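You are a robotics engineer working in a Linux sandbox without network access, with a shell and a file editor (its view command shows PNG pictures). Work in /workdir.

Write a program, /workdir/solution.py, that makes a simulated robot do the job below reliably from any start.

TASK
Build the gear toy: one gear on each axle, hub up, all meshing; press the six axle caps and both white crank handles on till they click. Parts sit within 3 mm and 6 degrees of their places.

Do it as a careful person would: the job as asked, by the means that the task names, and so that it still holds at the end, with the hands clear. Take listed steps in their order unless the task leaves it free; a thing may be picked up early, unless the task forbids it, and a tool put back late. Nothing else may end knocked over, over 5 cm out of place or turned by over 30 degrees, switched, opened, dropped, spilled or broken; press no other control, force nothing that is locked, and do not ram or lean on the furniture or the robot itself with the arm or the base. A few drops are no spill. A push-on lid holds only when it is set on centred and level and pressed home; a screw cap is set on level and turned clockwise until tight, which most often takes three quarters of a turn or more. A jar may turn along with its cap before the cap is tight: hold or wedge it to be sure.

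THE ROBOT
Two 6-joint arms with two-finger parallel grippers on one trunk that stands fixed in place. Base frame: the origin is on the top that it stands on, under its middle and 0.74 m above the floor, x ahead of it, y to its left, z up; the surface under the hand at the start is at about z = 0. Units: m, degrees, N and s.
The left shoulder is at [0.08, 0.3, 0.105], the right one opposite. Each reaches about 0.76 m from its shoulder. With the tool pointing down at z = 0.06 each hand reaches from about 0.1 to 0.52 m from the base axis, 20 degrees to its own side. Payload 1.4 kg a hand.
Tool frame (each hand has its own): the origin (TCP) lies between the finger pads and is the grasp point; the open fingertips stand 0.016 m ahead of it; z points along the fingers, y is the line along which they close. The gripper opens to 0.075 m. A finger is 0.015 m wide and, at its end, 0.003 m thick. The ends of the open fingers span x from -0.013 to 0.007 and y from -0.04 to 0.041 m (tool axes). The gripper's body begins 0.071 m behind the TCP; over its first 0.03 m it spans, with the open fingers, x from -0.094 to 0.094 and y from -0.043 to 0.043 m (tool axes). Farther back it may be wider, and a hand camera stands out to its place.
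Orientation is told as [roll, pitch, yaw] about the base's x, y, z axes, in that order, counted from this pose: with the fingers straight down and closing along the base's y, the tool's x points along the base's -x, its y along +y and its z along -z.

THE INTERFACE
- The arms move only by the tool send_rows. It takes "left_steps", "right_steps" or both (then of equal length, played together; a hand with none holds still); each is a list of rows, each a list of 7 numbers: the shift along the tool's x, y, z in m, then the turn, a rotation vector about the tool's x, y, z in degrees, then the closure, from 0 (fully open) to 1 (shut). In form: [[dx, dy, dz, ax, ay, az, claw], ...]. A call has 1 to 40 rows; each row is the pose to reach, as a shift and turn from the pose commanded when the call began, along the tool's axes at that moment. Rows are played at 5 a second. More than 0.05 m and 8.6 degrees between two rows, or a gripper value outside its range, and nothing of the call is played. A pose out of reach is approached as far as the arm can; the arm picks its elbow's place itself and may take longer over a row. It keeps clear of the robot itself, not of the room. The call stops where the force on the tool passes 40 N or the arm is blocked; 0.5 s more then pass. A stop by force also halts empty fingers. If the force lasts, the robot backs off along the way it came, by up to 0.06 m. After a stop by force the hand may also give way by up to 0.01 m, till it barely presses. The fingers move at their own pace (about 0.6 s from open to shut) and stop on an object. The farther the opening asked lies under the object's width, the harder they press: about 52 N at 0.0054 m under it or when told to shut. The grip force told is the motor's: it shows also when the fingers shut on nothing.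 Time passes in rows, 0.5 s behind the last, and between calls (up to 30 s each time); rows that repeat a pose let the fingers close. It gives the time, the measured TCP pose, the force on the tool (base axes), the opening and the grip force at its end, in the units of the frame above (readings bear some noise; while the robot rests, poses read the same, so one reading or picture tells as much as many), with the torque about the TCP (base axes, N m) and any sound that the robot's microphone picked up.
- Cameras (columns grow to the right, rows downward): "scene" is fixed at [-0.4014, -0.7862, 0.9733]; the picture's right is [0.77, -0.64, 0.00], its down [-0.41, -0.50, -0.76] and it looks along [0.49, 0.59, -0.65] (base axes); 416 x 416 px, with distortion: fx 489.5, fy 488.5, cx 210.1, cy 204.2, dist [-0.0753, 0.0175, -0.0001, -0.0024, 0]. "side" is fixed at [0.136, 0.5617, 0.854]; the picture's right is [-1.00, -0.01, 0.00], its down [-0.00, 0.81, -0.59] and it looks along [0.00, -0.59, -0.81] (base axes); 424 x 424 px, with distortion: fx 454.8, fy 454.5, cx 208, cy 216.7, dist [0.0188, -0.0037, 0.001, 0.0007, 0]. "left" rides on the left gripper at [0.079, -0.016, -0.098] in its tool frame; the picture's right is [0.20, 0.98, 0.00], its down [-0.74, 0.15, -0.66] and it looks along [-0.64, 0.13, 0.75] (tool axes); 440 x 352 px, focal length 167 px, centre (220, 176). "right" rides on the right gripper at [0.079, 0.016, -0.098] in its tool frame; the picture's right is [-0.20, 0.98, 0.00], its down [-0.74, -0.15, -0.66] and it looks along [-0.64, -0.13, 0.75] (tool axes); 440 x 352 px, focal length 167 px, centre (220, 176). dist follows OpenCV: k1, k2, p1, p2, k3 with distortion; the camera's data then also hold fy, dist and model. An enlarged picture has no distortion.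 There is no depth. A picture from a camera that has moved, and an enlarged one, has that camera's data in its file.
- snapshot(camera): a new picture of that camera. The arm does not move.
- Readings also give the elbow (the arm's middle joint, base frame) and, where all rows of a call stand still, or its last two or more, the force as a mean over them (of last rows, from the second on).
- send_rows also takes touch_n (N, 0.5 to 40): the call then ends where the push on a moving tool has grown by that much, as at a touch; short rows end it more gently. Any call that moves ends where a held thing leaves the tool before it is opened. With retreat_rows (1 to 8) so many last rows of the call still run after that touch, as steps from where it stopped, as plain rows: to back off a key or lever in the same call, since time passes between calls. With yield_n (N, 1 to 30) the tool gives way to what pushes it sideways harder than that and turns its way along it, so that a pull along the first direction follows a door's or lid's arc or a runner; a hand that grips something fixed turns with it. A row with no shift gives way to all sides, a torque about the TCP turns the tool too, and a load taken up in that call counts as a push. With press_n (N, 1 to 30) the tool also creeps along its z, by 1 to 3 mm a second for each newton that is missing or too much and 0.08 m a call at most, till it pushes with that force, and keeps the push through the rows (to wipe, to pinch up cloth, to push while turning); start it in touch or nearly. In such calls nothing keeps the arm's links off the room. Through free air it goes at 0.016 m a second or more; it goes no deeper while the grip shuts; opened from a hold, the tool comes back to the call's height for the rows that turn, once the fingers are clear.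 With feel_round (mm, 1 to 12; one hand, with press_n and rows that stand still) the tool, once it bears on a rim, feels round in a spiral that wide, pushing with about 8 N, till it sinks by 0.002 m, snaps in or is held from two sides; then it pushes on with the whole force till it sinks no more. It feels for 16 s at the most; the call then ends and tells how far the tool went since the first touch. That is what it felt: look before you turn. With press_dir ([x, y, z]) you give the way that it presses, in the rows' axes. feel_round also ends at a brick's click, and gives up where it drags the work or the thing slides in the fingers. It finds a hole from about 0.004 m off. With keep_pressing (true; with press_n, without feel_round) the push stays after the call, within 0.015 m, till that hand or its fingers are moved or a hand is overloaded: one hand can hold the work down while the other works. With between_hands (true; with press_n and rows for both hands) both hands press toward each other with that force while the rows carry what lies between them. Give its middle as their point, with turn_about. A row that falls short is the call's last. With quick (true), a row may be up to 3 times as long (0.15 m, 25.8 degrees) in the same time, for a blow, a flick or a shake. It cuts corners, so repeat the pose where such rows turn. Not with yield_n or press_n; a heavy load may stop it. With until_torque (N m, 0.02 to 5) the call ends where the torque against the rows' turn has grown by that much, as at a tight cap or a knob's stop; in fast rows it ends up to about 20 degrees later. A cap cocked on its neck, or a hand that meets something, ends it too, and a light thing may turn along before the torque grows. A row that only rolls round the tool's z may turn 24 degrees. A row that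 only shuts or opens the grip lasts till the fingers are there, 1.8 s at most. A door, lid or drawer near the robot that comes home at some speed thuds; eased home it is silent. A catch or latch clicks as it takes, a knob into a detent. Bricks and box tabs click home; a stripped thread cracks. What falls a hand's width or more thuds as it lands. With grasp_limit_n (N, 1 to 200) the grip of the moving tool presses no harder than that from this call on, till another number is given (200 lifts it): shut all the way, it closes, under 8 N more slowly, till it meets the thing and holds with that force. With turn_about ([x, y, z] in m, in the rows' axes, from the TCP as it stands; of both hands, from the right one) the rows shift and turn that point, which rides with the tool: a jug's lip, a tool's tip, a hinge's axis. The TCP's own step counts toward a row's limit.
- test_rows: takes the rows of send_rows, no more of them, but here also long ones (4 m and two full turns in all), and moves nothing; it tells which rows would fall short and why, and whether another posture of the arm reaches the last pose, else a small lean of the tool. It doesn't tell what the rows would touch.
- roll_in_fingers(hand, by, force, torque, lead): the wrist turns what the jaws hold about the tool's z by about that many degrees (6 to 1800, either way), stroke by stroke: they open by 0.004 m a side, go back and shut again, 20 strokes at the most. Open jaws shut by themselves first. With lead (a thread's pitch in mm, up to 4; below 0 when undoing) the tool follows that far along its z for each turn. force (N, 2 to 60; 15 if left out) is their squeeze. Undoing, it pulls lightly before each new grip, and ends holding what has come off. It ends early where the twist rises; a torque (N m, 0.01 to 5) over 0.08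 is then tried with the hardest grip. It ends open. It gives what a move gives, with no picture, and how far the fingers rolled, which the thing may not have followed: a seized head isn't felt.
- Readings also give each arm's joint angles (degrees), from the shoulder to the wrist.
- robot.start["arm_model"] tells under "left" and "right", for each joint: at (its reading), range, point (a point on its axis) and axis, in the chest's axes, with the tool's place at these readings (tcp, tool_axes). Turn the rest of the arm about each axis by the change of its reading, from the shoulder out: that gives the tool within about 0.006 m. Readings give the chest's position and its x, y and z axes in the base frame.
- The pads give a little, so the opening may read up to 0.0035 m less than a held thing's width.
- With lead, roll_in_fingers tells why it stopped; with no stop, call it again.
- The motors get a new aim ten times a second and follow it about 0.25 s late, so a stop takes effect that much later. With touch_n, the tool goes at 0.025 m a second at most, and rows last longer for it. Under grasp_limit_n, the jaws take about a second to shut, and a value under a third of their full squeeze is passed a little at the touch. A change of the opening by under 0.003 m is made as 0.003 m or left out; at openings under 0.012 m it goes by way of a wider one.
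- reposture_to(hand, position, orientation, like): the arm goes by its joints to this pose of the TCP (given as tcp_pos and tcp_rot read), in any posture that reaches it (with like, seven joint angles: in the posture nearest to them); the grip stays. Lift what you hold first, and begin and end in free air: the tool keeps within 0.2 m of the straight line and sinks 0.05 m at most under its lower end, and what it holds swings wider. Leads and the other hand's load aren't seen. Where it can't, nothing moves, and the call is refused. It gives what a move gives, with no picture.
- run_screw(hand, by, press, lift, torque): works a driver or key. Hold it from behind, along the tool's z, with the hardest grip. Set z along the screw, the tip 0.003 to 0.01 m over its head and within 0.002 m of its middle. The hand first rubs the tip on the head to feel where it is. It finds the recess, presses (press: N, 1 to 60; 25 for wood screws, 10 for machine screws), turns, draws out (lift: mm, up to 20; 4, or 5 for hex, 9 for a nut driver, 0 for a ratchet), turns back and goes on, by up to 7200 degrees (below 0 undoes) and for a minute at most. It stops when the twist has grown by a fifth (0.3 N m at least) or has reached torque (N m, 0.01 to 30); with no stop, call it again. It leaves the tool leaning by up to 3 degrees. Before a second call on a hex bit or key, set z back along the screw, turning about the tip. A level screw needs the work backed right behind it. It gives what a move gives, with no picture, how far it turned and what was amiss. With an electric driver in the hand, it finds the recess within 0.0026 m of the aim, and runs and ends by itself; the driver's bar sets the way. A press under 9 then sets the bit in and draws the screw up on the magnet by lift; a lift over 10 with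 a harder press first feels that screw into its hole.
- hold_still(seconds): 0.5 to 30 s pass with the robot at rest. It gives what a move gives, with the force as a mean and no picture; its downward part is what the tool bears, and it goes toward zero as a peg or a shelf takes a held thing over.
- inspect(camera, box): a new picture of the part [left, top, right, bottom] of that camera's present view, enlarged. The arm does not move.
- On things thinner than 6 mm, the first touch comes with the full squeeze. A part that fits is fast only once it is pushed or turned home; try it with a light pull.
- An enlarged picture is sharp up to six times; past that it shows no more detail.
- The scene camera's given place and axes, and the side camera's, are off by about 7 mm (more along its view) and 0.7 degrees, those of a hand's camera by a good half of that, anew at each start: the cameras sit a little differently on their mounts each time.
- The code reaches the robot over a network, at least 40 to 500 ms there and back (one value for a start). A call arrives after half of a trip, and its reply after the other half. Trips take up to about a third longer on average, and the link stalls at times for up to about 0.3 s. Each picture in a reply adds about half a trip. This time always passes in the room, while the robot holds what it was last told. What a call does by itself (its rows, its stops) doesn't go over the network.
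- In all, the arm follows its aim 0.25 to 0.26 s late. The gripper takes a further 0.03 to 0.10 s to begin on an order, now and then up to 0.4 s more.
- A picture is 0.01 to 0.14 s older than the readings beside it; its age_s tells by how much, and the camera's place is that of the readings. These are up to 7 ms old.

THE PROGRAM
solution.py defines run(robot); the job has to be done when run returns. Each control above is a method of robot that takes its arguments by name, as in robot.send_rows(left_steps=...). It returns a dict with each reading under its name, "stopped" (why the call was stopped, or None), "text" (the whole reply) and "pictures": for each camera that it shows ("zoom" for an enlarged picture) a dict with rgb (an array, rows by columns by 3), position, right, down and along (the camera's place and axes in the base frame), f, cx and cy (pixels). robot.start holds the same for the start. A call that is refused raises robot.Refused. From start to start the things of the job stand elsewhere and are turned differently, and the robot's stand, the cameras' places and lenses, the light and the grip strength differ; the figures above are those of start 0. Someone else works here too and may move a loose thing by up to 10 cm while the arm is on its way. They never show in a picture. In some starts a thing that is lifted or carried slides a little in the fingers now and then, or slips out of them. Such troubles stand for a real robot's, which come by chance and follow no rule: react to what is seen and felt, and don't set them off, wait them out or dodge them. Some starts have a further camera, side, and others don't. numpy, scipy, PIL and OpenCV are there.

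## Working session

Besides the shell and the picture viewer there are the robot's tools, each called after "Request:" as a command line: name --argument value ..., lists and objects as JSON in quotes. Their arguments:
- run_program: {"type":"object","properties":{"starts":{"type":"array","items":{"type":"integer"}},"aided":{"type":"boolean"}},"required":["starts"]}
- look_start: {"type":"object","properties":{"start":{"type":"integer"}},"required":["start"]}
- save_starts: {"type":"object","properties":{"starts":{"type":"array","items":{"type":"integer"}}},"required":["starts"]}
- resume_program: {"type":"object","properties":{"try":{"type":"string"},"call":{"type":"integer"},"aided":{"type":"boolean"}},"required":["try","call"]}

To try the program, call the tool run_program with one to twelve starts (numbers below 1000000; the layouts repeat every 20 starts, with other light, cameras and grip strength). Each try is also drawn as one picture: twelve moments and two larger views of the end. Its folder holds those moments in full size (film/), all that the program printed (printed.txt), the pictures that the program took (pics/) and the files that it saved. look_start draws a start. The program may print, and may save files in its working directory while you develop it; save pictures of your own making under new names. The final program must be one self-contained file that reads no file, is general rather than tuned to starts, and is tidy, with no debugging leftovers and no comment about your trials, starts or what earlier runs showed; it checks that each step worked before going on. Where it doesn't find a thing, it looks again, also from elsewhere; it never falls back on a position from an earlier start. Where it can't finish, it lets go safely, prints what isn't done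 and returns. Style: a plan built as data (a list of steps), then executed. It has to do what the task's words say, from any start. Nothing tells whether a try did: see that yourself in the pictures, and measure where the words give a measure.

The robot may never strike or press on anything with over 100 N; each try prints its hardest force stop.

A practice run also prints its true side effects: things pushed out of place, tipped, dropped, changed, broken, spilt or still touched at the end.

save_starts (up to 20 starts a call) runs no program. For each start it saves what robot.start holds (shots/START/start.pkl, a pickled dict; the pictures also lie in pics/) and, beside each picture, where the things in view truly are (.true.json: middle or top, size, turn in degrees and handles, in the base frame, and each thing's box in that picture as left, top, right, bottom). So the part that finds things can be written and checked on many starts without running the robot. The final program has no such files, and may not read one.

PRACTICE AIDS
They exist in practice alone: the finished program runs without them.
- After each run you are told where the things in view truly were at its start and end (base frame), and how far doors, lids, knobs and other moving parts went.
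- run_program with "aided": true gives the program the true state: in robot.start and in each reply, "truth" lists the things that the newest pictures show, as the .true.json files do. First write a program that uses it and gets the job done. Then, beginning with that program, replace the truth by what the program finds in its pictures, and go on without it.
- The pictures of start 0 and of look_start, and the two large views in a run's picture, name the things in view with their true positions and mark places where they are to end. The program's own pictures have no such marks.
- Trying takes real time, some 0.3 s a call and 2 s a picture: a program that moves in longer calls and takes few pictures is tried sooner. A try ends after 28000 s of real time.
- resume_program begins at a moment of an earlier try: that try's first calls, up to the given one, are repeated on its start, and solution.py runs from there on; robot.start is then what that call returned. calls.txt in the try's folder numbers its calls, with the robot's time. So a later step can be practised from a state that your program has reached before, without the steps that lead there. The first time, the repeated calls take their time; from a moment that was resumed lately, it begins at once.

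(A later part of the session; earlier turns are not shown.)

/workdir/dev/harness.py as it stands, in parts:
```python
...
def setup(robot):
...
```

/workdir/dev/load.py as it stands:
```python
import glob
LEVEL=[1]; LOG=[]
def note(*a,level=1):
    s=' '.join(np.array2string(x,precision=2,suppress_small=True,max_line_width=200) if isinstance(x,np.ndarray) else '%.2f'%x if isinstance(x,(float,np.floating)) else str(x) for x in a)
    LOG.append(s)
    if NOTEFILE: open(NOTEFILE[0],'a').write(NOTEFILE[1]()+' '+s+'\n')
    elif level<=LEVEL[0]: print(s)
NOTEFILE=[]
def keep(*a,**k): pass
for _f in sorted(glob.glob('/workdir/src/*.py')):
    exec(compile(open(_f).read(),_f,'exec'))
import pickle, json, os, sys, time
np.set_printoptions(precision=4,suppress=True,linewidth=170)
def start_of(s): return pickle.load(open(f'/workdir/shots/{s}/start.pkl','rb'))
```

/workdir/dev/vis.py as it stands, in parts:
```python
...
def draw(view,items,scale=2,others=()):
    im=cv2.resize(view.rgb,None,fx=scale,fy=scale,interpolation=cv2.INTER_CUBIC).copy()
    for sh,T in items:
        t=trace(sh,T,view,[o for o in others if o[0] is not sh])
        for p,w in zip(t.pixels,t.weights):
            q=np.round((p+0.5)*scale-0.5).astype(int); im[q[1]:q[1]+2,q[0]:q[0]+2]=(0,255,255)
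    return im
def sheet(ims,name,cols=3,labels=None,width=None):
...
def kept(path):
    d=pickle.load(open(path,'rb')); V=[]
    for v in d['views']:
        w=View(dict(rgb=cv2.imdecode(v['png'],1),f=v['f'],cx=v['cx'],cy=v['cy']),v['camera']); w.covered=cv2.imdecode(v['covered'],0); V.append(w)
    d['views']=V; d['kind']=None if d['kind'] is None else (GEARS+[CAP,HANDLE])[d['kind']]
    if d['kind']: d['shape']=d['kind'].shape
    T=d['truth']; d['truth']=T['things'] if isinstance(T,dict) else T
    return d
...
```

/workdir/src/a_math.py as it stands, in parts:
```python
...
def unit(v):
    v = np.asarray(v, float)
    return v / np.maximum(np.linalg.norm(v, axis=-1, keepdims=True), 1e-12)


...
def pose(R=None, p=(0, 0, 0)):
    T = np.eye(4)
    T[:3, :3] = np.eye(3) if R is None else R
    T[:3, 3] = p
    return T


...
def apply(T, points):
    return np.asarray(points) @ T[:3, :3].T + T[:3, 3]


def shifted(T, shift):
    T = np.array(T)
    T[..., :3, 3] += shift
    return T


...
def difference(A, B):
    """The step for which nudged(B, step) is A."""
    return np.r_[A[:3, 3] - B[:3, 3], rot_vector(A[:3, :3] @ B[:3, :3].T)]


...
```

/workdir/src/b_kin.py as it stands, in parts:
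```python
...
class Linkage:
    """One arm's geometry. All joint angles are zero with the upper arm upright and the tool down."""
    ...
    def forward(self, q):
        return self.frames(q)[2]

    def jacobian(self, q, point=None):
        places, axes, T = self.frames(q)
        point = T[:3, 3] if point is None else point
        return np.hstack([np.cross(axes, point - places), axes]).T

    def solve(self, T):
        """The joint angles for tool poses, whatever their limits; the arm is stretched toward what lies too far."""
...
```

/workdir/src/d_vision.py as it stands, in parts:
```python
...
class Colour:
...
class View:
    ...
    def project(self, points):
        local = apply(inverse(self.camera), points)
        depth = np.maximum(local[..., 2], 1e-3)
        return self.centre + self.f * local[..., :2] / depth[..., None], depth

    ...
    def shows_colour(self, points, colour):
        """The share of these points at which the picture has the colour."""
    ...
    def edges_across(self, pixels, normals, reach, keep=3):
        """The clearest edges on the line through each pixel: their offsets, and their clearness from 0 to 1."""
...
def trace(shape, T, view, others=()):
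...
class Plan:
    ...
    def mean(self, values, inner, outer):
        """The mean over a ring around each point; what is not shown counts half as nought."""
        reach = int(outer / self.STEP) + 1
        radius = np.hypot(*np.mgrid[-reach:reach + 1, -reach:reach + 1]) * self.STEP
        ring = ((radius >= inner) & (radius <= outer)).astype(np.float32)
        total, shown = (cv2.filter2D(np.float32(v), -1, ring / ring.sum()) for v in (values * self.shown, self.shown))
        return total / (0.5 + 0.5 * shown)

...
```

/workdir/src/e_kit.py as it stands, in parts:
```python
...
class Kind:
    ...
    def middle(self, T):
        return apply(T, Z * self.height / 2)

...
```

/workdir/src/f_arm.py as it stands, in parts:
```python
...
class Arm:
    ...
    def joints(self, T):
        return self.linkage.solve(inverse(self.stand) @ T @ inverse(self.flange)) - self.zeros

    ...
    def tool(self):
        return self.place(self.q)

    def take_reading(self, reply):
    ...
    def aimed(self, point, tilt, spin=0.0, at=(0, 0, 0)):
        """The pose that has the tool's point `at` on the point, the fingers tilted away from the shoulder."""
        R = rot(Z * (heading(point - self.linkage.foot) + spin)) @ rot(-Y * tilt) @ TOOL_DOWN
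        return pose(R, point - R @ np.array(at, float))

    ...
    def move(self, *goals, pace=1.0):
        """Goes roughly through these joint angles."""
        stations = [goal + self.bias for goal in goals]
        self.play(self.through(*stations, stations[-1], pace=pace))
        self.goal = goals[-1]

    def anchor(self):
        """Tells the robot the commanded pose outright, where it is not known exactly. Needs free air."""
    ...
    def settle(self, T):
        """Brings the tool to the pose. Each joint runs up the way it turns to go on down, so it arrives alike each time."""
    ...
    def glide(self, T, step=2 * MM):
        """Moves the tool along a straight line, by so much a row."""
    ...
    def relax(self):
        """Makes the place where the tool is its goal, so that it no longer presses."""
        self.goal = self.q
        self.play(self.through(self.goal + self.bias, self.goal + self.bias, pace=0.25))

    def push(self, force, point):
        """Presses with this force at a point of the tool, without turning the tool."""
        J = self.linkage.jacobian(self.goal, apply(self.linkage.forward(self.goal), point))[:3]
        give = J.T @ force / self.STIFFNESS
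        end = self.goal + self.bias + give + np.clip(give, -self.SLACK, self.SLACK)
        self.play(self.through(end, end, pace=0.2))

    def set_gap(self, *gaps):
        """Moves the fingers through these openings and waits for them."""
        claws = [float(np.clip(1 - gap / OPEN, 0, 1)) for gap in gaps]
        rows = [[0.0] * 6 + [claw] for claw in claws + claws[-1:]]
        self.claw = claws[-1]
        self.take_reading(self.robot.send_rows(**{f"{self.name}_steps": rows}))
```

View /workdir/view/a.png

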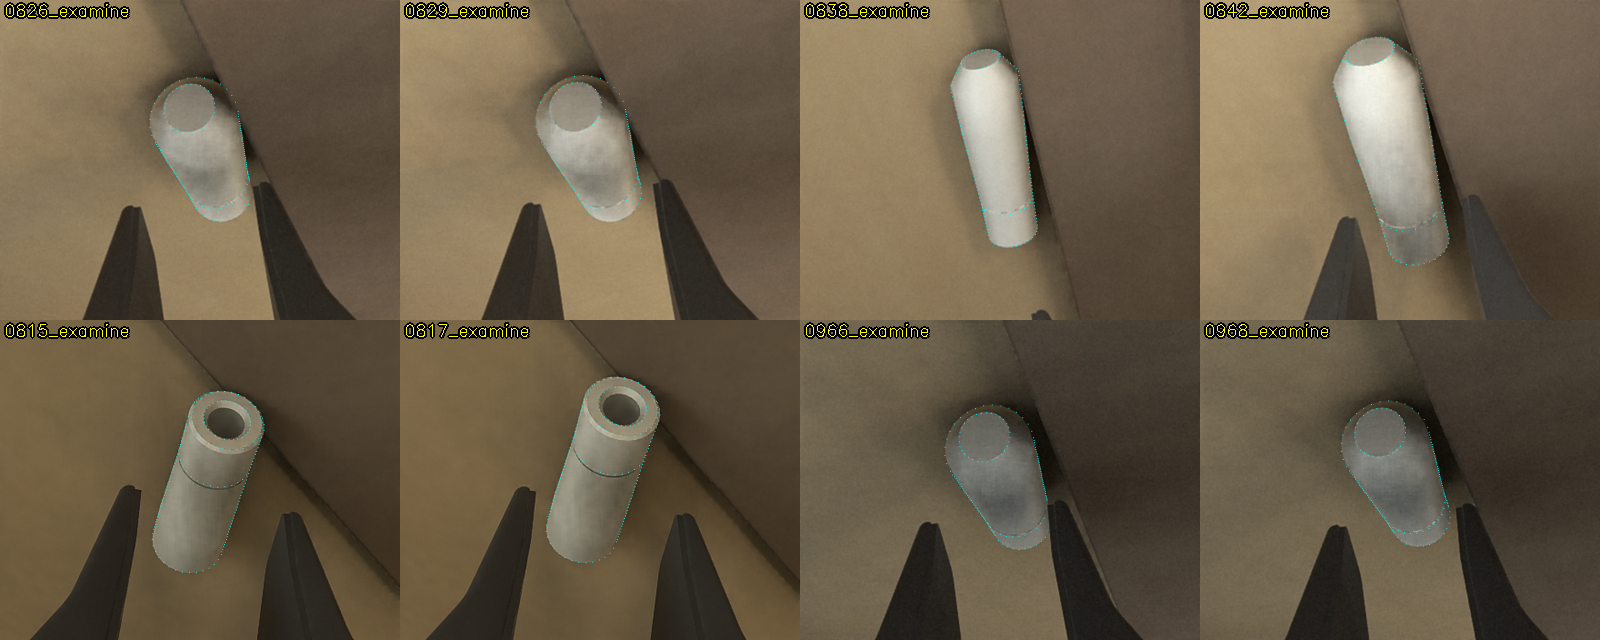

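```bash
cd /workdir/runs; awk '$1>=722 && $1<=790' 014_start18/notes.txt | grep -v settle | cut -c1-190; echo; awk '$1>=1405' 014_start18/notes.txt | grep -v settle | cut -c1-170; grep calibration 014_start18/notes.txt | cut -c1-200
```

```text
 722  1031  press 4 [-2.51 -0.75 -2.42] [ 2.6 -0.8  4.3] 0
 723  1032  press 6 [-0.97 -0.6  -4.5 ] [ 2.6 -0.5  4.9] 0
 723  1032  on tip -2.70
 724  1034  press 8 [-1.29 -0.28 -5.5 ] [ 0.4 -1.3  6.8] 0
 725  1036 TEXT send_rows ['heard: snap'] ['heard']
 725  1036  press 10 [-1.4  -0.53 -6.91] [ 1.9 -0.5  8.5] 1
 730  1043   base 0.71 263.06 [-1.34 -1.21 -0.97  0.11  0.19 -0.4 ]
 730  1043   mounted axle cap 0.66 113.87 [-0.34  0.11  0.24  0.14 -0.18 -0.29]
 730  1043 MOUNTED axle cap at axle 5 True 1
 730  1043 route axle cap at axle 6 [16.93   inf] direct [16.93   inf] from [226.82 226.77  18.72] [-0.   -0.01  1.  ]
 734  1053   examine axle cap 0.75 [227.25 229.07  16.57] [-0.01 -0.01  1.  ]
 734  1053  take left [-13.16  -9.26 -10.33] 4.88 27.20 tool z [ 0.7   0.13 -0.7 ] cost 2.46 sag -0.75
 735  1055 TEXT send_rows ["left hand out of reach, approached as far as the arm can: row 3 (row 3: the arm would meet the robot's body; short by 0.005 m and 1.0 degrees)"] []
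 735  1055 STOP None : [-16.5, -4.1, 0.0, 99.9, 72.4, 88.5, 2.4]
 735  1055 TROUBLE the left arm was stopped
 737  1060 route axle cap at axle 6 [17. inf] direct [17. inf] from [227.25 229.07  16.57] [-0.01 -0.01  1.  ]
 738  1062 TROUBLE the left arm finds no free way
 740  1064 route axle cap at axle 6 [17.22   inf] direct [17.22   inf] from [227.25 229.07  16.57] [-0.01 -0.01  1.  ]
 746  1072   examine axle cap 0.70 [227.45 228.48  17.3 ] [-0.01 -0.01  1.  ]
 746  1072  take left [-8.85 -4.24 -8.  ] 4.69 27.20 tool z [ 0.62  0.36 -0.7 ] cost 2.79 sag -1.50
 750  1080   examine axle cap 0.65 [227.32 227.36  17.39] [-0.01 -0.02  1.  ]
 750  1080  take left [-0.17  2.29  1.46] 0.60 27.20 tool z [ 0.62  0.36 -0.7 ] cost 2.74 sag -1.75
 752  1083   examine axle cap 0.67 [227.21 227.41  17.52] [-0.01 -0.02  1.  ]
 752  1083  take left [ 0.16 -0.01  0.5 ] 0.24 27.20 tool z [ 0.62  0.36 -0.7 ] cost 2.76 sag -1.75
 753  1087  down [-0.82  0.05  0.01]
 754  1089  grip 17.80 59.60
 756  1091   load 0.64 48.68 17.80 [-0.08 -0.15 -0.83  0.06  1.36 -0.07]
 756  1091 leave left seat [614.9   42.85  58.08] [ 0.01 -0.    1.  ] tool z [ 0.72  0.   -0.69] cost 16.71
 756  1091 leave left seat [614.9   42.85  58.08] [ 0.01 -0.    1.  ] tool z [ 0.72  0.   -0.69] cost 16.71
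 759  1099   load 0.65 49.80 17.80 [ 0.25 -0.26 -0.62  0.13 -0.97 -0.13]
 760  1099   base 0.63 203.75 [ 1.47  2.46 -0.21 -0.2  -0.19  0.34]
 760  1099  line up [-4.76 -3.85 41.16] [-1.59 -4.06  0.01]
 762  1103   load 0.68 51.48 17.80 [-0.02 -0.01  0.02  0.18  0.11 -0.18]
 763  1103   base 0.57 221.93 [-0.54 -0.35  1.32  0.31 -0.04  0.21]
 763  1103  line up [-0.48  0.27 -1.84] [-0.64  0.15  0.  ]
 765  1109  press 2 [0.63 0.22 1.34] [ 4.6 -2.6  4.8] 0
 766  1111  press 4 [ 0.2  -0.06  0.22] [-2.2  1.4  4.3] 0
 767  1112  press 6 [-0.15 -0.06 -0.31] [ 2.7 -1.5  7.5] 0
 767  1112  on tip 1.49
 768  1114  press 8 [-0.37 -0.06 -1.22] [-1.2  0.8  8. ] 0
 769  1115  press 10 [-1.7  -0.93 -2.25] [ 1.2  0.  10.2] 0
 770  1117  press 12 [-2.26 -0.69 -3.38] [ 4.  -0.8 12. ] 0
 771  1119 TEXT send_rows ['stopped in row 3 (left hand): the arm was blocked; the commanded pose is now the measured one'] ['stops so far']
 771  1119 STOP stopped in row 3 (left hand): the arm was blocked; the commanded pose is now the measured one  the tool's z of: [140.0, -100.0]
 776  1125   base 0.52 195.25 [-0.37 -1.   -0.96 -0.24  0.13 -0.27]
 776  1125   mounted axle cap 0.19 31.14 [-0.02 -0.11 -1.2  -0.34 -0.95  5.15]
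 782  1132   base 0.63 198.83 [ 0.84  0.63  0.55  0.03 -0.02 -0.13]
 782  1132   mounted axle cap 0.20 29.35 [-0.22 -0.55 -1.65  0.71 -0.7  -0.79]
 782  1132 MOUNTED axle cap at axle 6 False 0
 784  1132   examine axle cap 0.26 [618.69  55.57  70.52] [-0.45  0.01 -0.89]
 784  1132 TROUBLE the axle cap does not sit on its seat

chest position: [-0.0002, -0.0002, 0.1049]
chest axes: [[1.0, 0.0, 0.0], [0.0, 1.0, 0.0], [0.0, 0.0, 1.0]]
stopped in row 7 (left hand): the held thing left the tool; the commanded pose is now the measured one
right_elbow: [0.0609, -0.2999, 0.3679]
left joints allow a turn about the tool's z of: [0.0, -70.0]
chest position: [-0.0002, -0.0002, 0.1049]
chest axes: [[1.0, 0.0, 0.0], [0.0, 1.0, 0.0], [0.0, 0.0, 1.0]]
chest position: [-0.0002, -0.0002, 0.1049]
chest axes: [[1.0, 0.0, 0.0], [0.0, 1.0, 0.0], [0.0, 0.0, 1.0]]
stops so far: 1
stopped in row 3 (left hand): the arm was blocked; the commanded pose is now the measured one
1405  2003   base 0.69 116.00 [-0.11 -0.19 -1.17  0.08  0.12 -0.04]
1405  2003   mounted red gear 0.66 148.87 [ 0.24 -0.31 -0.37  0.24  0.05  0.17]
1405  2003  line up [ 0.92  0.33 40.59] [-1.05 -3.04 -0.  ]
1409  2012   load 0.78 66.64 12.60 [-0.19  0.06  0.21 -0.16  0.02  0.18]
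1410  2012   base 0.67 194.57 [-1.03  0.08  0.76 -0.04  0.04  0.02]
1410  2012   mounted red gear 0.65 245.88 [ 0.63 -0.62 -0.33  0.07 -0.08  0.07]
1410  2012  line up [ 1.7   1.05 -1.42] [ 0.53 -0.09 -0.  ]
1414  2021   load 0.79 68.11 12.60 [ 0.01  0.01  0.03  0.06 -0.09 -0.08]
1415  2021   base 0.68 189.19 [ 0.58  0.03 -0.4   0.05  0.01  0.11]
1415  2021   mounted red gear 0.67 263.77 [ 0.57 -0.58 -0.35  0.06  0.03  0.04]
1415  2021  line up [ 0.04 -0.43  6.49] [-0.33 -0.53  0.  ]
1419  2030   load 0.76 65.22 12.60 [ 0.09  0.03 -0.12 -0.1  -0.04  0.11]
1420  2030   base 0.64 190.01 [-0.05 -0.64  0.08 -0.14  0.01  0.09]
1420  2030   mounted red gear 0.67 205.26 [ 0.62 -0.65 -0.31  0.03 -0.08  0.1 ]
1420  2030  line up [-1.65  1.73 -3.75] [ 0.37  0.07 -0.  ]
1422  2034   load 0.79 67.93 12.60 [-0.1   0.02  0.11  0.02  0.1  -0.02]
1423  2034   base 0.67 190.35 [ 0.15  0.09  0.07 -0.05 -0.04  0.09]
1423  2034   mounted red gear 0.66 248.45 [ 0.65 -0.67 -0.37  0.11 -0.03  0.  ]
1423  2034  line up [ 0.64 -0.74 -1.16] [-0.13  0.22  0.  ]
1425  2040  press 2 [-2.83  1.01 -6.42] [-0.5  0.1  1. ] 0
1426  2041  press 4 [-3.47  0.78 -8.25] [ 0.4 -0.9  3.1] 0
1427  2043  press 6 [-3.05  1.68 -8.97] [0.1 0.2 5.4] 0
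1427  2043  on tip -5.27
1428  2045  press 8 [ -3.54   1.7  -10.37] [ 2.8 -0.6  9.6] 0
1429  2046  press 10 [ -4.76   1.97 -11.95] [-0.9  0.2  8.6] 0
1430  2049 TEXT send_rows ['stopped in row 4 (left hand): the arm was blocked; the commanded pose is now the measured one'] ['stops so far']
1430  2049 STOP stopped in row 4 (left hand): the arm was blocked; the commanded pose is now the measured one  the tool's z of: [100.0, -130.0]
chest position: [-0.0002, -0.0002, 0.1049]
chest axes: [[1.0, 0.0, 0.0], [0.0, 1.0, 0.0], [0.0, 0.0, 1.0]]
stops so far: 2
stopped in row 4 (left hand): the arm was blocked; the commanded pose is now the measured one
1435  2055   base 0.66 240.75 [-0.05 -2.08 -0.16  0.01  0.02  0.3 ]
1435  2055   mounted crank handle 0.70 149.38 [-0.1   0.03  1.45  0.21 -0.25  2.91]
1435  2055 MOUNTED crank handle at axle 6 True 0
1445  2074  press 2 [-10.05   2.68 -11.11] [ 0.9 -0.9  1.4] 0
1446  2076  press 4 [-18.36   7.02 -27.36] [ 0.9 -0.2  0.5] 0
1447  2078  press 6 [-25.31  10.35 -41.52] [ 1.5 -0.1  2.1] 0
1448  2079  press 8 [-24.61  10.38 -43.42] [-1.2  0.2  2.6] 0
1449  2081  press 10 [-24.31  11.03 -44.91] [-0.1 -0.6  4.1] 0
1450  2083  press 12 [-23.26  11.09 -46.8 ] [ 3.8 -1.   7.9] 0
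1451  2084  press 14 [-24.33  11.54 -48.02] [ 4.4 -1.1  9. ] 0
1452  2086  press 16 [-25.28  11.4  -49.24] [ 3.2 -0.9 11.5] 0
1453  2088 TEXT send_rows ['stopped in row 4 (left hand): the arm was blocked (hand on something outside); the commanded pose is now the measured one'] ['stops so far']
1453  2088 STOP stopped in row 4 (left hand): the arm was blocked (hand on something outside); the commanded pose is now the measured one 30.0]
chest position: [-0.0002, -0.0002, 0.1049]
chest axes: [[1.0, 0.0, 0.0], [0.0, 1.0, 0.0], [0.0, 0.0, 1.0]]
stops so far: 3
stopped in row 4 (left hand): the arm was blocked (hand on something outside); the commanded pose is now the measured one
  62    86 calibration [0.51 1.62 0.89 0.94 0.88 0.77 0.31 0.69 0.61 0.95 0.96 1.02 0.5  0.51] [509.47  76.7   30.4 ] [ 0.58 -0.01 57.29]
```

View /workdir/shots/18/pics/000_scene.png

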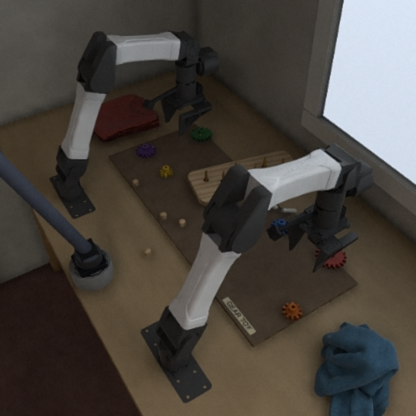

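```bash
cd /workdir/runs; ls 014_start13; grep -ih -A6 "side effect" 014_start13/*.txt | head -20; cd ../dev; cat > t44.py <<'E'
from vis import *
import re
s=start_of(0); L={h:Linkage(s['arm_model'][h],np.array(s['chest position'])) for h in HANDS}
arr=lambda t:np.array(t.split(),float)
out=[]
for run in sorted(glob.glob('/workdir/runs/01[2345]_start*')):
    if not os.path.exists(run+'/notes.txt'): continue
    cur=None;last=0
    for l in open(run+'/notes.txt'):
        m=re.search(r'leave (\w+) seat \[(.*?)\].*tool z \[(.*?)\]',l)
        if m: cur=(m.group(1),arr(m.group(2))*MM,unit(arr(m.group(3)))); last=0
        m=re.search(r' press (\d+) ',l)
        if m: last=int(m.group(1))
        blocked='STOP' in l and 'blocked' in l
        if cur and last and (blocked or 'MOUNTED' in l):
            h,p,z=cur; F=last+2*blocked; k=L[h]
            y=unit(np.cross(Z,(p-k.foot)*[1,1,0])); y=unit(y-z*(y@z)); T=pose(np.c_[np.cross(y,z),y,z],p+Z*0.01)
            q=k.solve(T); J=k.jacobian(q); give=J[:3].T@(-Z*F)/Arm.STIFFNESS; d=difference(k.forward(q+give),k.forward(q))
            out.append((blocked,F,np.linalg.norm(d[:3])/MM,np.linalg.norm(d[3:])/DEG,np.abs(give)/DEG,run[-11:],l[:4])); last=0
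for o in sorted(out,key=lambda o:-o[3])[:22]: print(o[0],o[1],'%.0f mm %.1f deg'%o[2:4],o[4].round(1),o[5],o[6])
E
python t44.py
```

```text
calls.txt
ck
film
film.png
kept
notes.txt
pics
printed.txt
solution.py
True 18 162 mm 27.5 deg [ 0.   7.7  5.1 14.7  2.9  0.6] 014_start18 1453
True 14 114 mm 19.4 deg [0.  5.9 3.7 9.7 3.4 0.8] 014_start18  771
True 12 110 mm 18.3 deg [0.  5.1 3.4 9.8 1.9 0.4] 014_start18 1430
False 14 79 mm 13.7 deg [0.  5.1 3.2 5.2 2.6 0.6] /014_start4 1158
False 10 64 mm 11.2 deg [0.  3.9 2.4 4.9 0.2 0.1] 014_start18  730
False 16 55 mm 9.8 deg [0.  4.6 3.1 2.  0.7 0.2] /014_start9  820
False 16 53 mm 8.9 deg [0.  4.7 3.  1.1 1.5 0.4] /014_start4 1106
False 8 48 mm 8.6 deg [0.  2.9 1.9 3.7 0.4 0.1] 014_start18  694
False 8 48 mm 8.6 deg [0.  2.9 1.9 3.7 0.2 0. ] /014_start4  800
False 10 47 mm 8.5 deg [0.  3.4 2.2 2.9 0.  0. ] /014_start4  730
False 12 46 mm 7.9 deg [0.  3.9 2.4 1.6 0.1 0. ] 014_start18  619
False 12 45 mm 7.8 deg [0.  3.8 2.4 1.5 0.3 0.1] 014_start13  659
False 12 43 mm 7.2 deg [0.  3.7 2.3 1.2 0.  0. ] 014_start13  691
False 10 37 mm 6.4 deg [0.  3.1 2.  1.3 0.  0. ] /014_start0  574
False 10 37 mm 6.4 deg [0.  3.1 2.  1.3 0.  0. ] /014_start4  688
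False 10 36 mm 6.3 deg [0.  3.  2.  1.3 0.3 0.1] 014_start15  525
False 10 34 mm 6.3 deg [0.  2.8 2.  1.5 0.1 0. ] 014_start13  618
False 10 32 mm 6.1 deg [0.  2.7 2.  1.5 0.2 0. ] 014_start16  528
False 10 33 mm 6.1 deg [0.  2.7 2.  1.4 0.  0. ] 014_start15  489
False 10 34 mm 6.0 deg [0.  3.  1.9 1.1 0.1 0. ] 014_start18  582
False 16 44 mm 5.9 deg [0.  4.5 2.7 1.4 0.6 0.2] 014_start16 1004
False 10 33 mm 5.9 deg [0.  2.9 1.9 1.1 0.1 0. ] /014_start4  650
```

```bash
cd /workdir; cp solution.py dev/stub_main.py; cat > solution.py <<'E'
import sys; sys.path.insert(0,'/workdir/dev')
from harness import *
def run(robot):
    spy=setup(robot); arm=Arm(spy,'left'); spy.arms=[arm]; arm.anchor(); arm.set_gap(0)
    P0=np.array([0.615,0.04,0.0]); T=arm.aimed(P0,46*DEG,0,FINGERTIP)
    out=unit((P0-arm.linkage.foot)*[1,1,0])
    def ready():
        arm.move(arm.joints(shifted(T,Z*0.07)),pace=0.5); arm.anchor(); arm.settle(shifted(T,Z*0.025)); arm.glide(shifted(T,-Z*0.015),2*MM); arm.relax()
    arm.move(arm.joints(arm.aimed(np.array([0.5,0.1,0.17]),30*DEG)))
    for share in (0,0.25,0.45):
        ready(); L=[]
        try:
            for F in range(4,27,2):
                arm.push(F*(out*share-Z),FINGERTIP); d=difference(arm.linkage.forward(arm.command),arm.linkage.forward(arm.q))
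                L.append('%d:%.0fmm/%.0f/z%.0f/Fz%.0f'%(F,np.linalg.norm(d[:3])/MM,np.linalg.norm(d[3:])/DEG,apply(arm.tool,FINGERTIP)[2]/MM,arm.reply['left_wrist_force'][2]))
        except Trouble: L.append('blocked')
        print(share,*L); arm.relax()
    ready()
    for F in (10,16,22,22):
        r=spy.send_rows(left_steps=[[0,0,0,0,0,0,1]]*20,press_n=F,press_dir=[float(v) for v in -arm.tool[2,:3]]); arm.take_reading(r)
        print(F,r['stopped'],r['left_wrist_force'],difference(arm.tool,T)/[MM,MM,MM,DEG,DEG,DEG],[l for l in r['text'].split('\n') if not l.startswith(('left_','right','chest','time','left joints'))])
    spy.send_rows(left_steps=[[*[float(v) for v in arm.tool[2,:3]*0.03*k],0,0,0,1] for k in range(1,6)])
E
```

```text
(no output)
```

Request:
run_program --starts '[0]' --aided true

```text
start 0: the program ran to its end; ended at 110 s after 60 calls; force stops 1, the hardest at 40 N; side effects: none; picture: runs/015_start0/film.png
truly, at the start (base frame, m): gear toy base middle [0.34, -0.04, 0.037], turned -90.0 degrees; toy gear middle [0.425, -0.328, 0.022], turned 0.0 degrees; toy gear middle [0.275, 0.17, 0.022], turned -40.0 degrees; toy gear middle [0.266, -0.251, 0.022], turned -24.0 degrees; toy gear middle [0.397, 0.285, 0.022], turned -106.0 degrees; toy gear middle [0.255, -0.361, 0.022], turned 138.0 degrees; toy gear middle [0.3, 0.27, 0.022], turned 160.0 degrees; axle cap middle [0.212, 0.226, 0.016], turned 139.0 degrees; axle cap middle [0.152, 0.049, 0.007], turned -131.0 degrees; axle cap middle [0.093, 0.009, 0.007], turned 107.0 degrees; axle cap middle [0.113, -0.109, 0.007], turned 41.0 degrees; axle cap middle [0.043, -0.152, 0.007], turned 62.0 degrees; axle cap middle [0.132, 0.013, 0.007], turned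 53.0 degrees; crank handle middle [0.541, -0.192, 0.007], turned 155.0 degrees; crank handle middle [0.42, -0.252, 0.016], turned 103.0 degrees; folded red t-shirt middle [0.28, 0.485, 0.031], turned -89.0 degrees
truly, at the end (base frame, m): gear toy base middle [0.34, -0.04, 0.037], turned -90.0 degrees; toy gear middle [0.425, -0.328, 0.022], turned 0.0 degrees; toy gear middle [0.275, 0.17, 0.022], turned -40.0 degrees; toy gear middle [0.266, -0.251, 0.022], turned -24.0 degrees; toy gear middle [0.397, 0.285, 0.022], turned -106.0 degrees; toy gear middle [0.255, -0.361, 0.022], turned 138.0 degrees; toy gear middle [0.3, 0.27, 0.022], turned 160.0 degrees; axle cap middle [0.212, 0.226, 0.016], turned 139.0 degrees; axle cap middle [0.152, 0.049, 0.007], turned -131.0 degrees; axle cap middle [0.093, 0.009, 0.007], turned 107.0 degrees; axle cap middle [0.113, -0.109, 0.007], turned 41.0 degrees; axle cap middle [0.043, -0.152, 0.007], turned 62.0 degrees; axle cap middle [0.132, 0.013, 0.007], turned 53.0 degrees; crank handle middle [0.541, -0.192, 0.007], turned 155.0 degrees; crank handle middle [0.422, -0.251, 0.016], turned 20.0 degrees; kit board middle [0.32, -0.04, 0.005], turned -90.0 degrees
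0 4:50mm/7/z6/Fz6 6:68mm/11/z6/Fz9 8:86mm/14/z5/Fz10 10:104mm/17/z4/Fz14 blocked
0.25 4:45mm/7/z6/Fz8 6:60mm/9/z6/Fz8 8:75mm/11/z5/Fz10 10:90mm/14/z5/Fz13 12:104mm/16/z4/Fz14 14:118mm/18/z3/Fz14 blocked
0.45 4:36mm/5/z7/Fz4 6:49mm/6/z6/Fz7 8:61mm/8/z6/Fz11 10:74mm/10/z5/Fz12 12:86mm/12/z4/Fz13 14:99mm/14/z4/Fz16 16:111mm/16/z3/Fz19 18:123mm/18/z3/Fz19 20:135mm/19/z2/Fz22 22:147mm/21/z2/Fz23 24:156mm/23/z-2/Fz24 blocked
10 None [-5.0, 2.5, 11.2] [ 3.3793 -3.2272  6.5552 -0.7265 -1.537  -0.4029] ['stops so far: 3']
16 None [-9.4, 4.8, 16.8] [ 2.8793 -3.5272  5.1552 -0.9401 -1.989  -0.4028] ['stops so far: 3']
22 stopped in row 7 (left hand): the force on the tool passed its limit at 40 N (the readings are from after the stop); the commanded pose is now the measured one [0.5, -0.8, -0.5] [ 5.6793 -3.3272  7.7552 -1.053  -3.1535 -0.2592] ['stops so far: 4, the hardest at 40 N', 'stopped in row 7 (left hand): the force on the tool passed its limit at 40 N (the readings are from after the stop); the commanded pose is now the measured one']
22 None [-1.9, 1.8, 20.8] [ 6.1793 -3.8272  6.7552 -1.8585 -3.767  -0.5771] ['stops so far: 4, the hardest at 40 N']
```

```bash
cd /workdir; cp dev/stub_main.py solution.py; cd dev; cat > t45.py <<'E'
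from vis import *
rows=pickle.load(open('ex.pkl','rb'))
for kn,lim in (('axle cap',0.58),('crank handle',0.66)):
    R=sorted([r for r in rows if r['kind']==kn and r['dist']<.02 and r['share']<lim],key=lambda r:r['share'])
    print(len(R)); R=R[::max(1,len(R)//30)][:36]
    ims=[];L=[]
    for r in R:
        d=kept(r['f']); ims.append(draw(d['views'][0],[(d['shape'],d['T'])],1)); L.append('%s %s %s %.2f'%(r['f'].split('/')[3][1:3],r['f'].split('/')[3][9:],os.path.basename(r['f'])[:4],r['share']))
    sheet(ims,'a' if kn=='axle cap' else 'b',6,L,width=260)
E
python t45.py
```

```text
49
49
```

View /workdir/view/a.png

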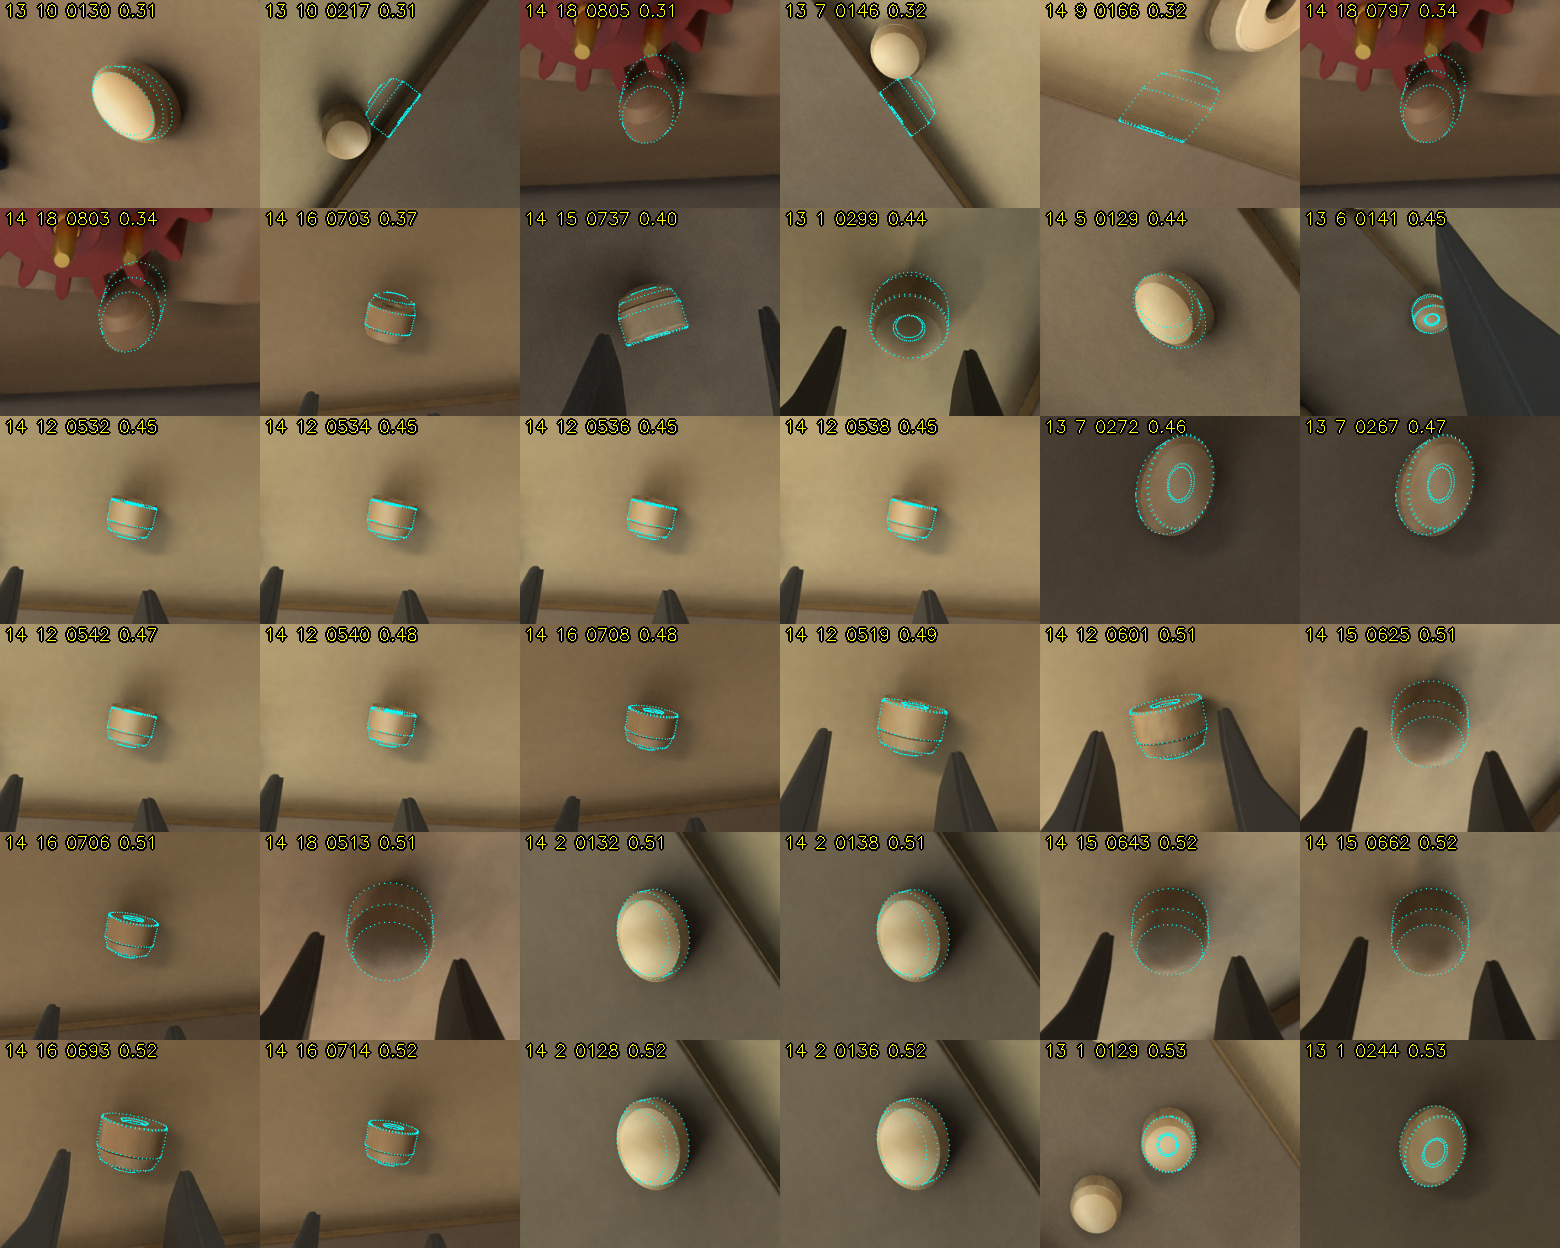

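View /workdir/view/b.png

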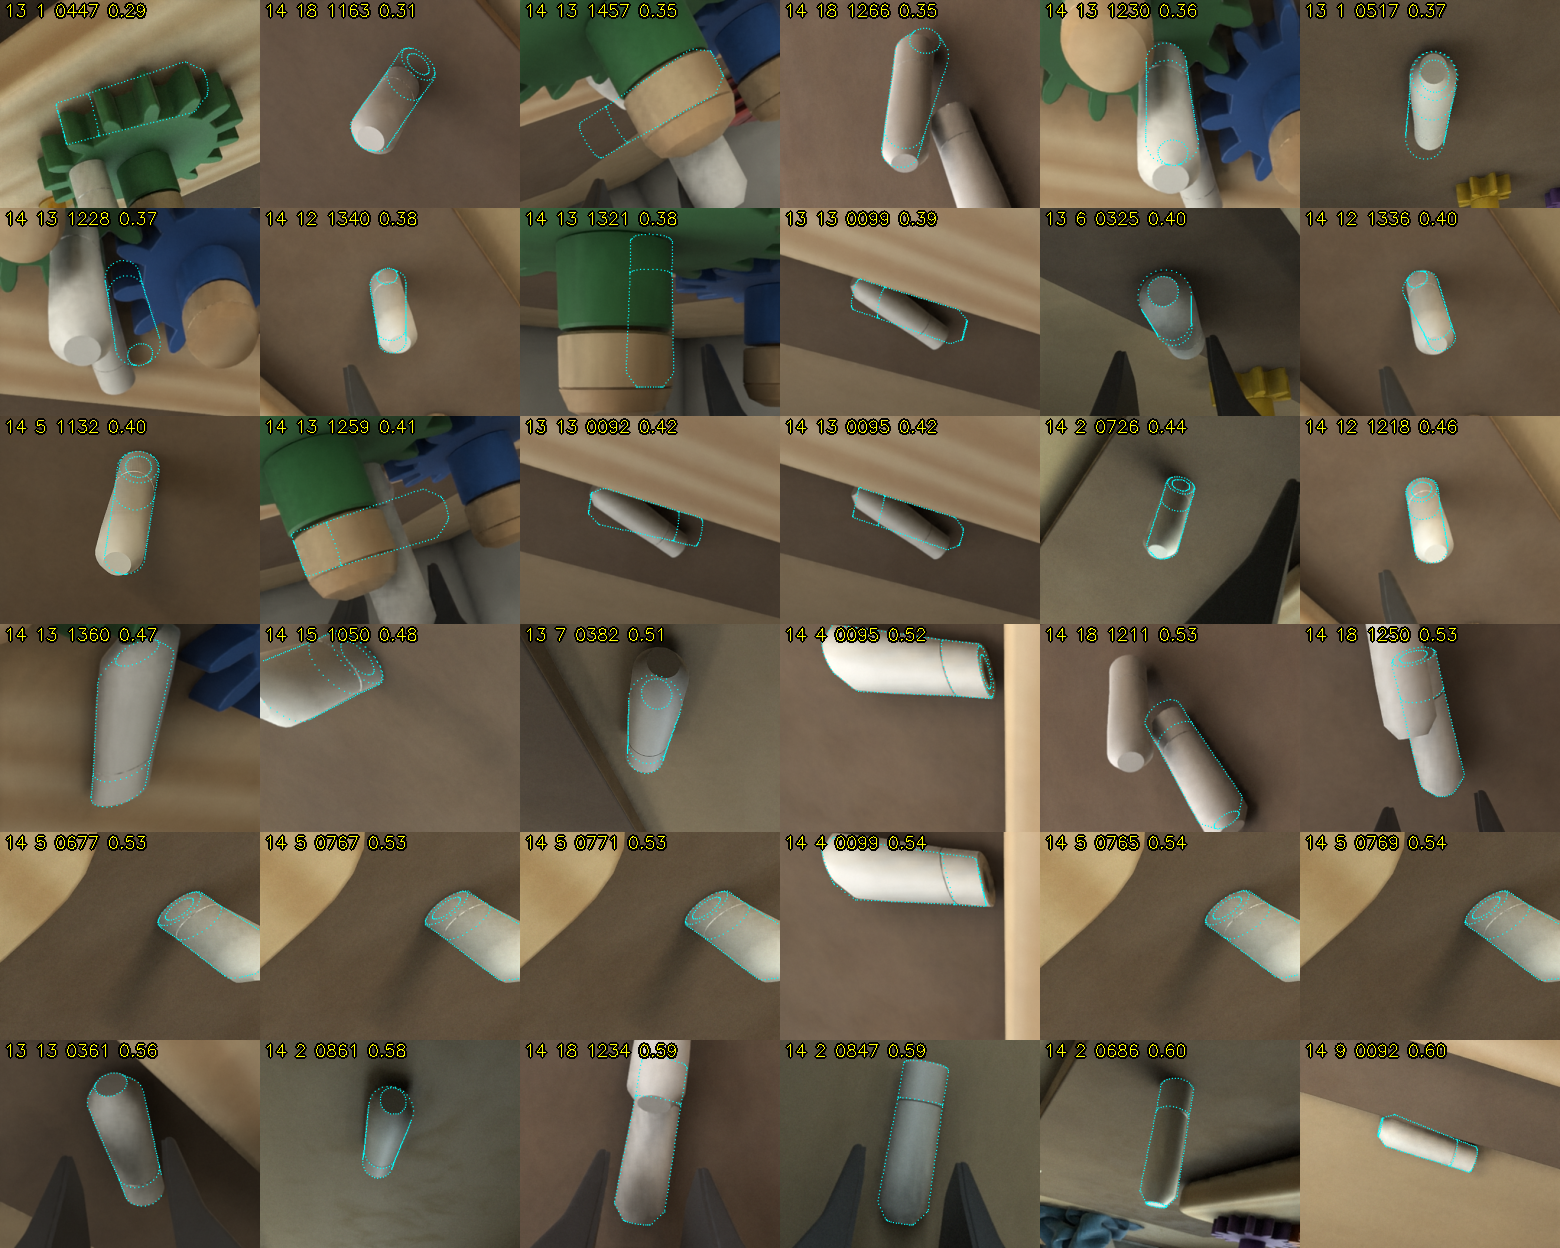

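```bash
cd /workdir/dev; grep -hE "MOUNTED (axle|crank).* 0$" ../runs/01[34]_start*/notes.txt | wc -l; cat > t46.py <<'E'
from vis import *
rows=pickle.load(open('ex.pkl','rb'))
def weakest(k,T,v):
    seen=trace(k.shape,T,v)
    if len(seen.index)<3: return 0,0,0
    off,clear=v.edges_across(seen.pixels,seen.normals,3); w=(clear*np.exp(-0.5*(off/0.9)**2)).max(1)*seen.weights
    N=seen.normals; A=N.T@(N*seen.weights[:,None]); B=N.T@(N*w[:,None])
    px=v.project(apply(T,k.outline))[0]; inside=((px>0)&(px<v.size)).all(1).mean()
    return np.linalg.eigvals(np.linalg.solve(A+1e-6*np.eye(2),B)).real.min(), w.sum()/seen.weights.sum(), inside
for r in rows:
    if r['share']<0.42: continue
    d=kept(r['f']); r['weak']=weakest(d['kind'],d['T'],d['views'][0]); k=d['kind']; T=d['T']
    core=k.middle(T)+0.5*(apply(T,k.outline)-k.middle(T)); r['col']=d['views'][0].shows_colour(core,k.colour if k is CAP else Colour(0,180,-1,0.42))
    if 'feat' not in r: r['feat']=(0,0,0)
pickle.dump(rows,open('ex.pkl','wb'))
B=np.arange(.1,.81,.05); print(B)
for kn in ('axle cap','crank handle'):
    R=[r for r in rows if r['kind']==kn and 'weak' in r and r['col']>.5 and r['weak'][2]>0.9 and (kn=='axle cap' or r['feat'][0]<0.2)]
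    for nm,sel in (('true',lambda r:r['dist']<.02),('false',lambda r:r['dist']>=.02)):
        Q=[r for r in R if sel(r)]; print(kn,nm,len(Q)); print('  share',np.histogram([r['share'] for r in Q],B)[0]); print('  weak ',np.histogram([r['weak'][0] for r in Q],B)[0])
    Q=sorted([r for r in R if r['dist']>=.02],key=lambda r:-r['weak'][0])[:12]
    ims=[];L=[]
    for r in Q:
        d=kept(r['f']); ims.append(draw(d['views'][0],[(d['shape'],d['T'])],1)); L.append('%s %s %.2f w%.2f s%.2f'%(r['f'].split('/')[3][9:],os.path.basename(r['f'])[:4],r['share'],r['weak'][0],r['feat'][1]))
    if kn=='axle cap': I,LL=ims,L
sheet(I+ims,'a',6,LL+L,width=260)
E
python t46.py
```

```text
2
[0.1  0.15 0.2  0.25 0.3  0.35 0.4  0.45 0.5  0.55 0.6  0.65 0.7  0.75 0.8 ]
axle cap true 346
  share [ 0  0  0  0  0  0  7  6 19 13 29 65 76 58]
  weak  [ 8 11 13 18 20 23 24 29 26 21 31 33 22 28]
axle cap false 132
  share [ 0  0  0  0  0  0 57 48 20  3  1  1  1  0]
  weak  [10 11 11 20 13  9  0  1  0  0  0  0  0  0]
crank handle true 367
  share [ 0  0  0  0  0  0  3  3  5  6 12 29 62 72]
  weak  [ 2  2  2  1  5  4  4  7 16 24 22 28 57 88]
crank handle false 70
  share [ 0  0  0  0  0  0 45 15  3  4  1  0  1  0]
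  weak  [13 24  3  1  2  3  0  0  0  0  0  0  0  0]
```

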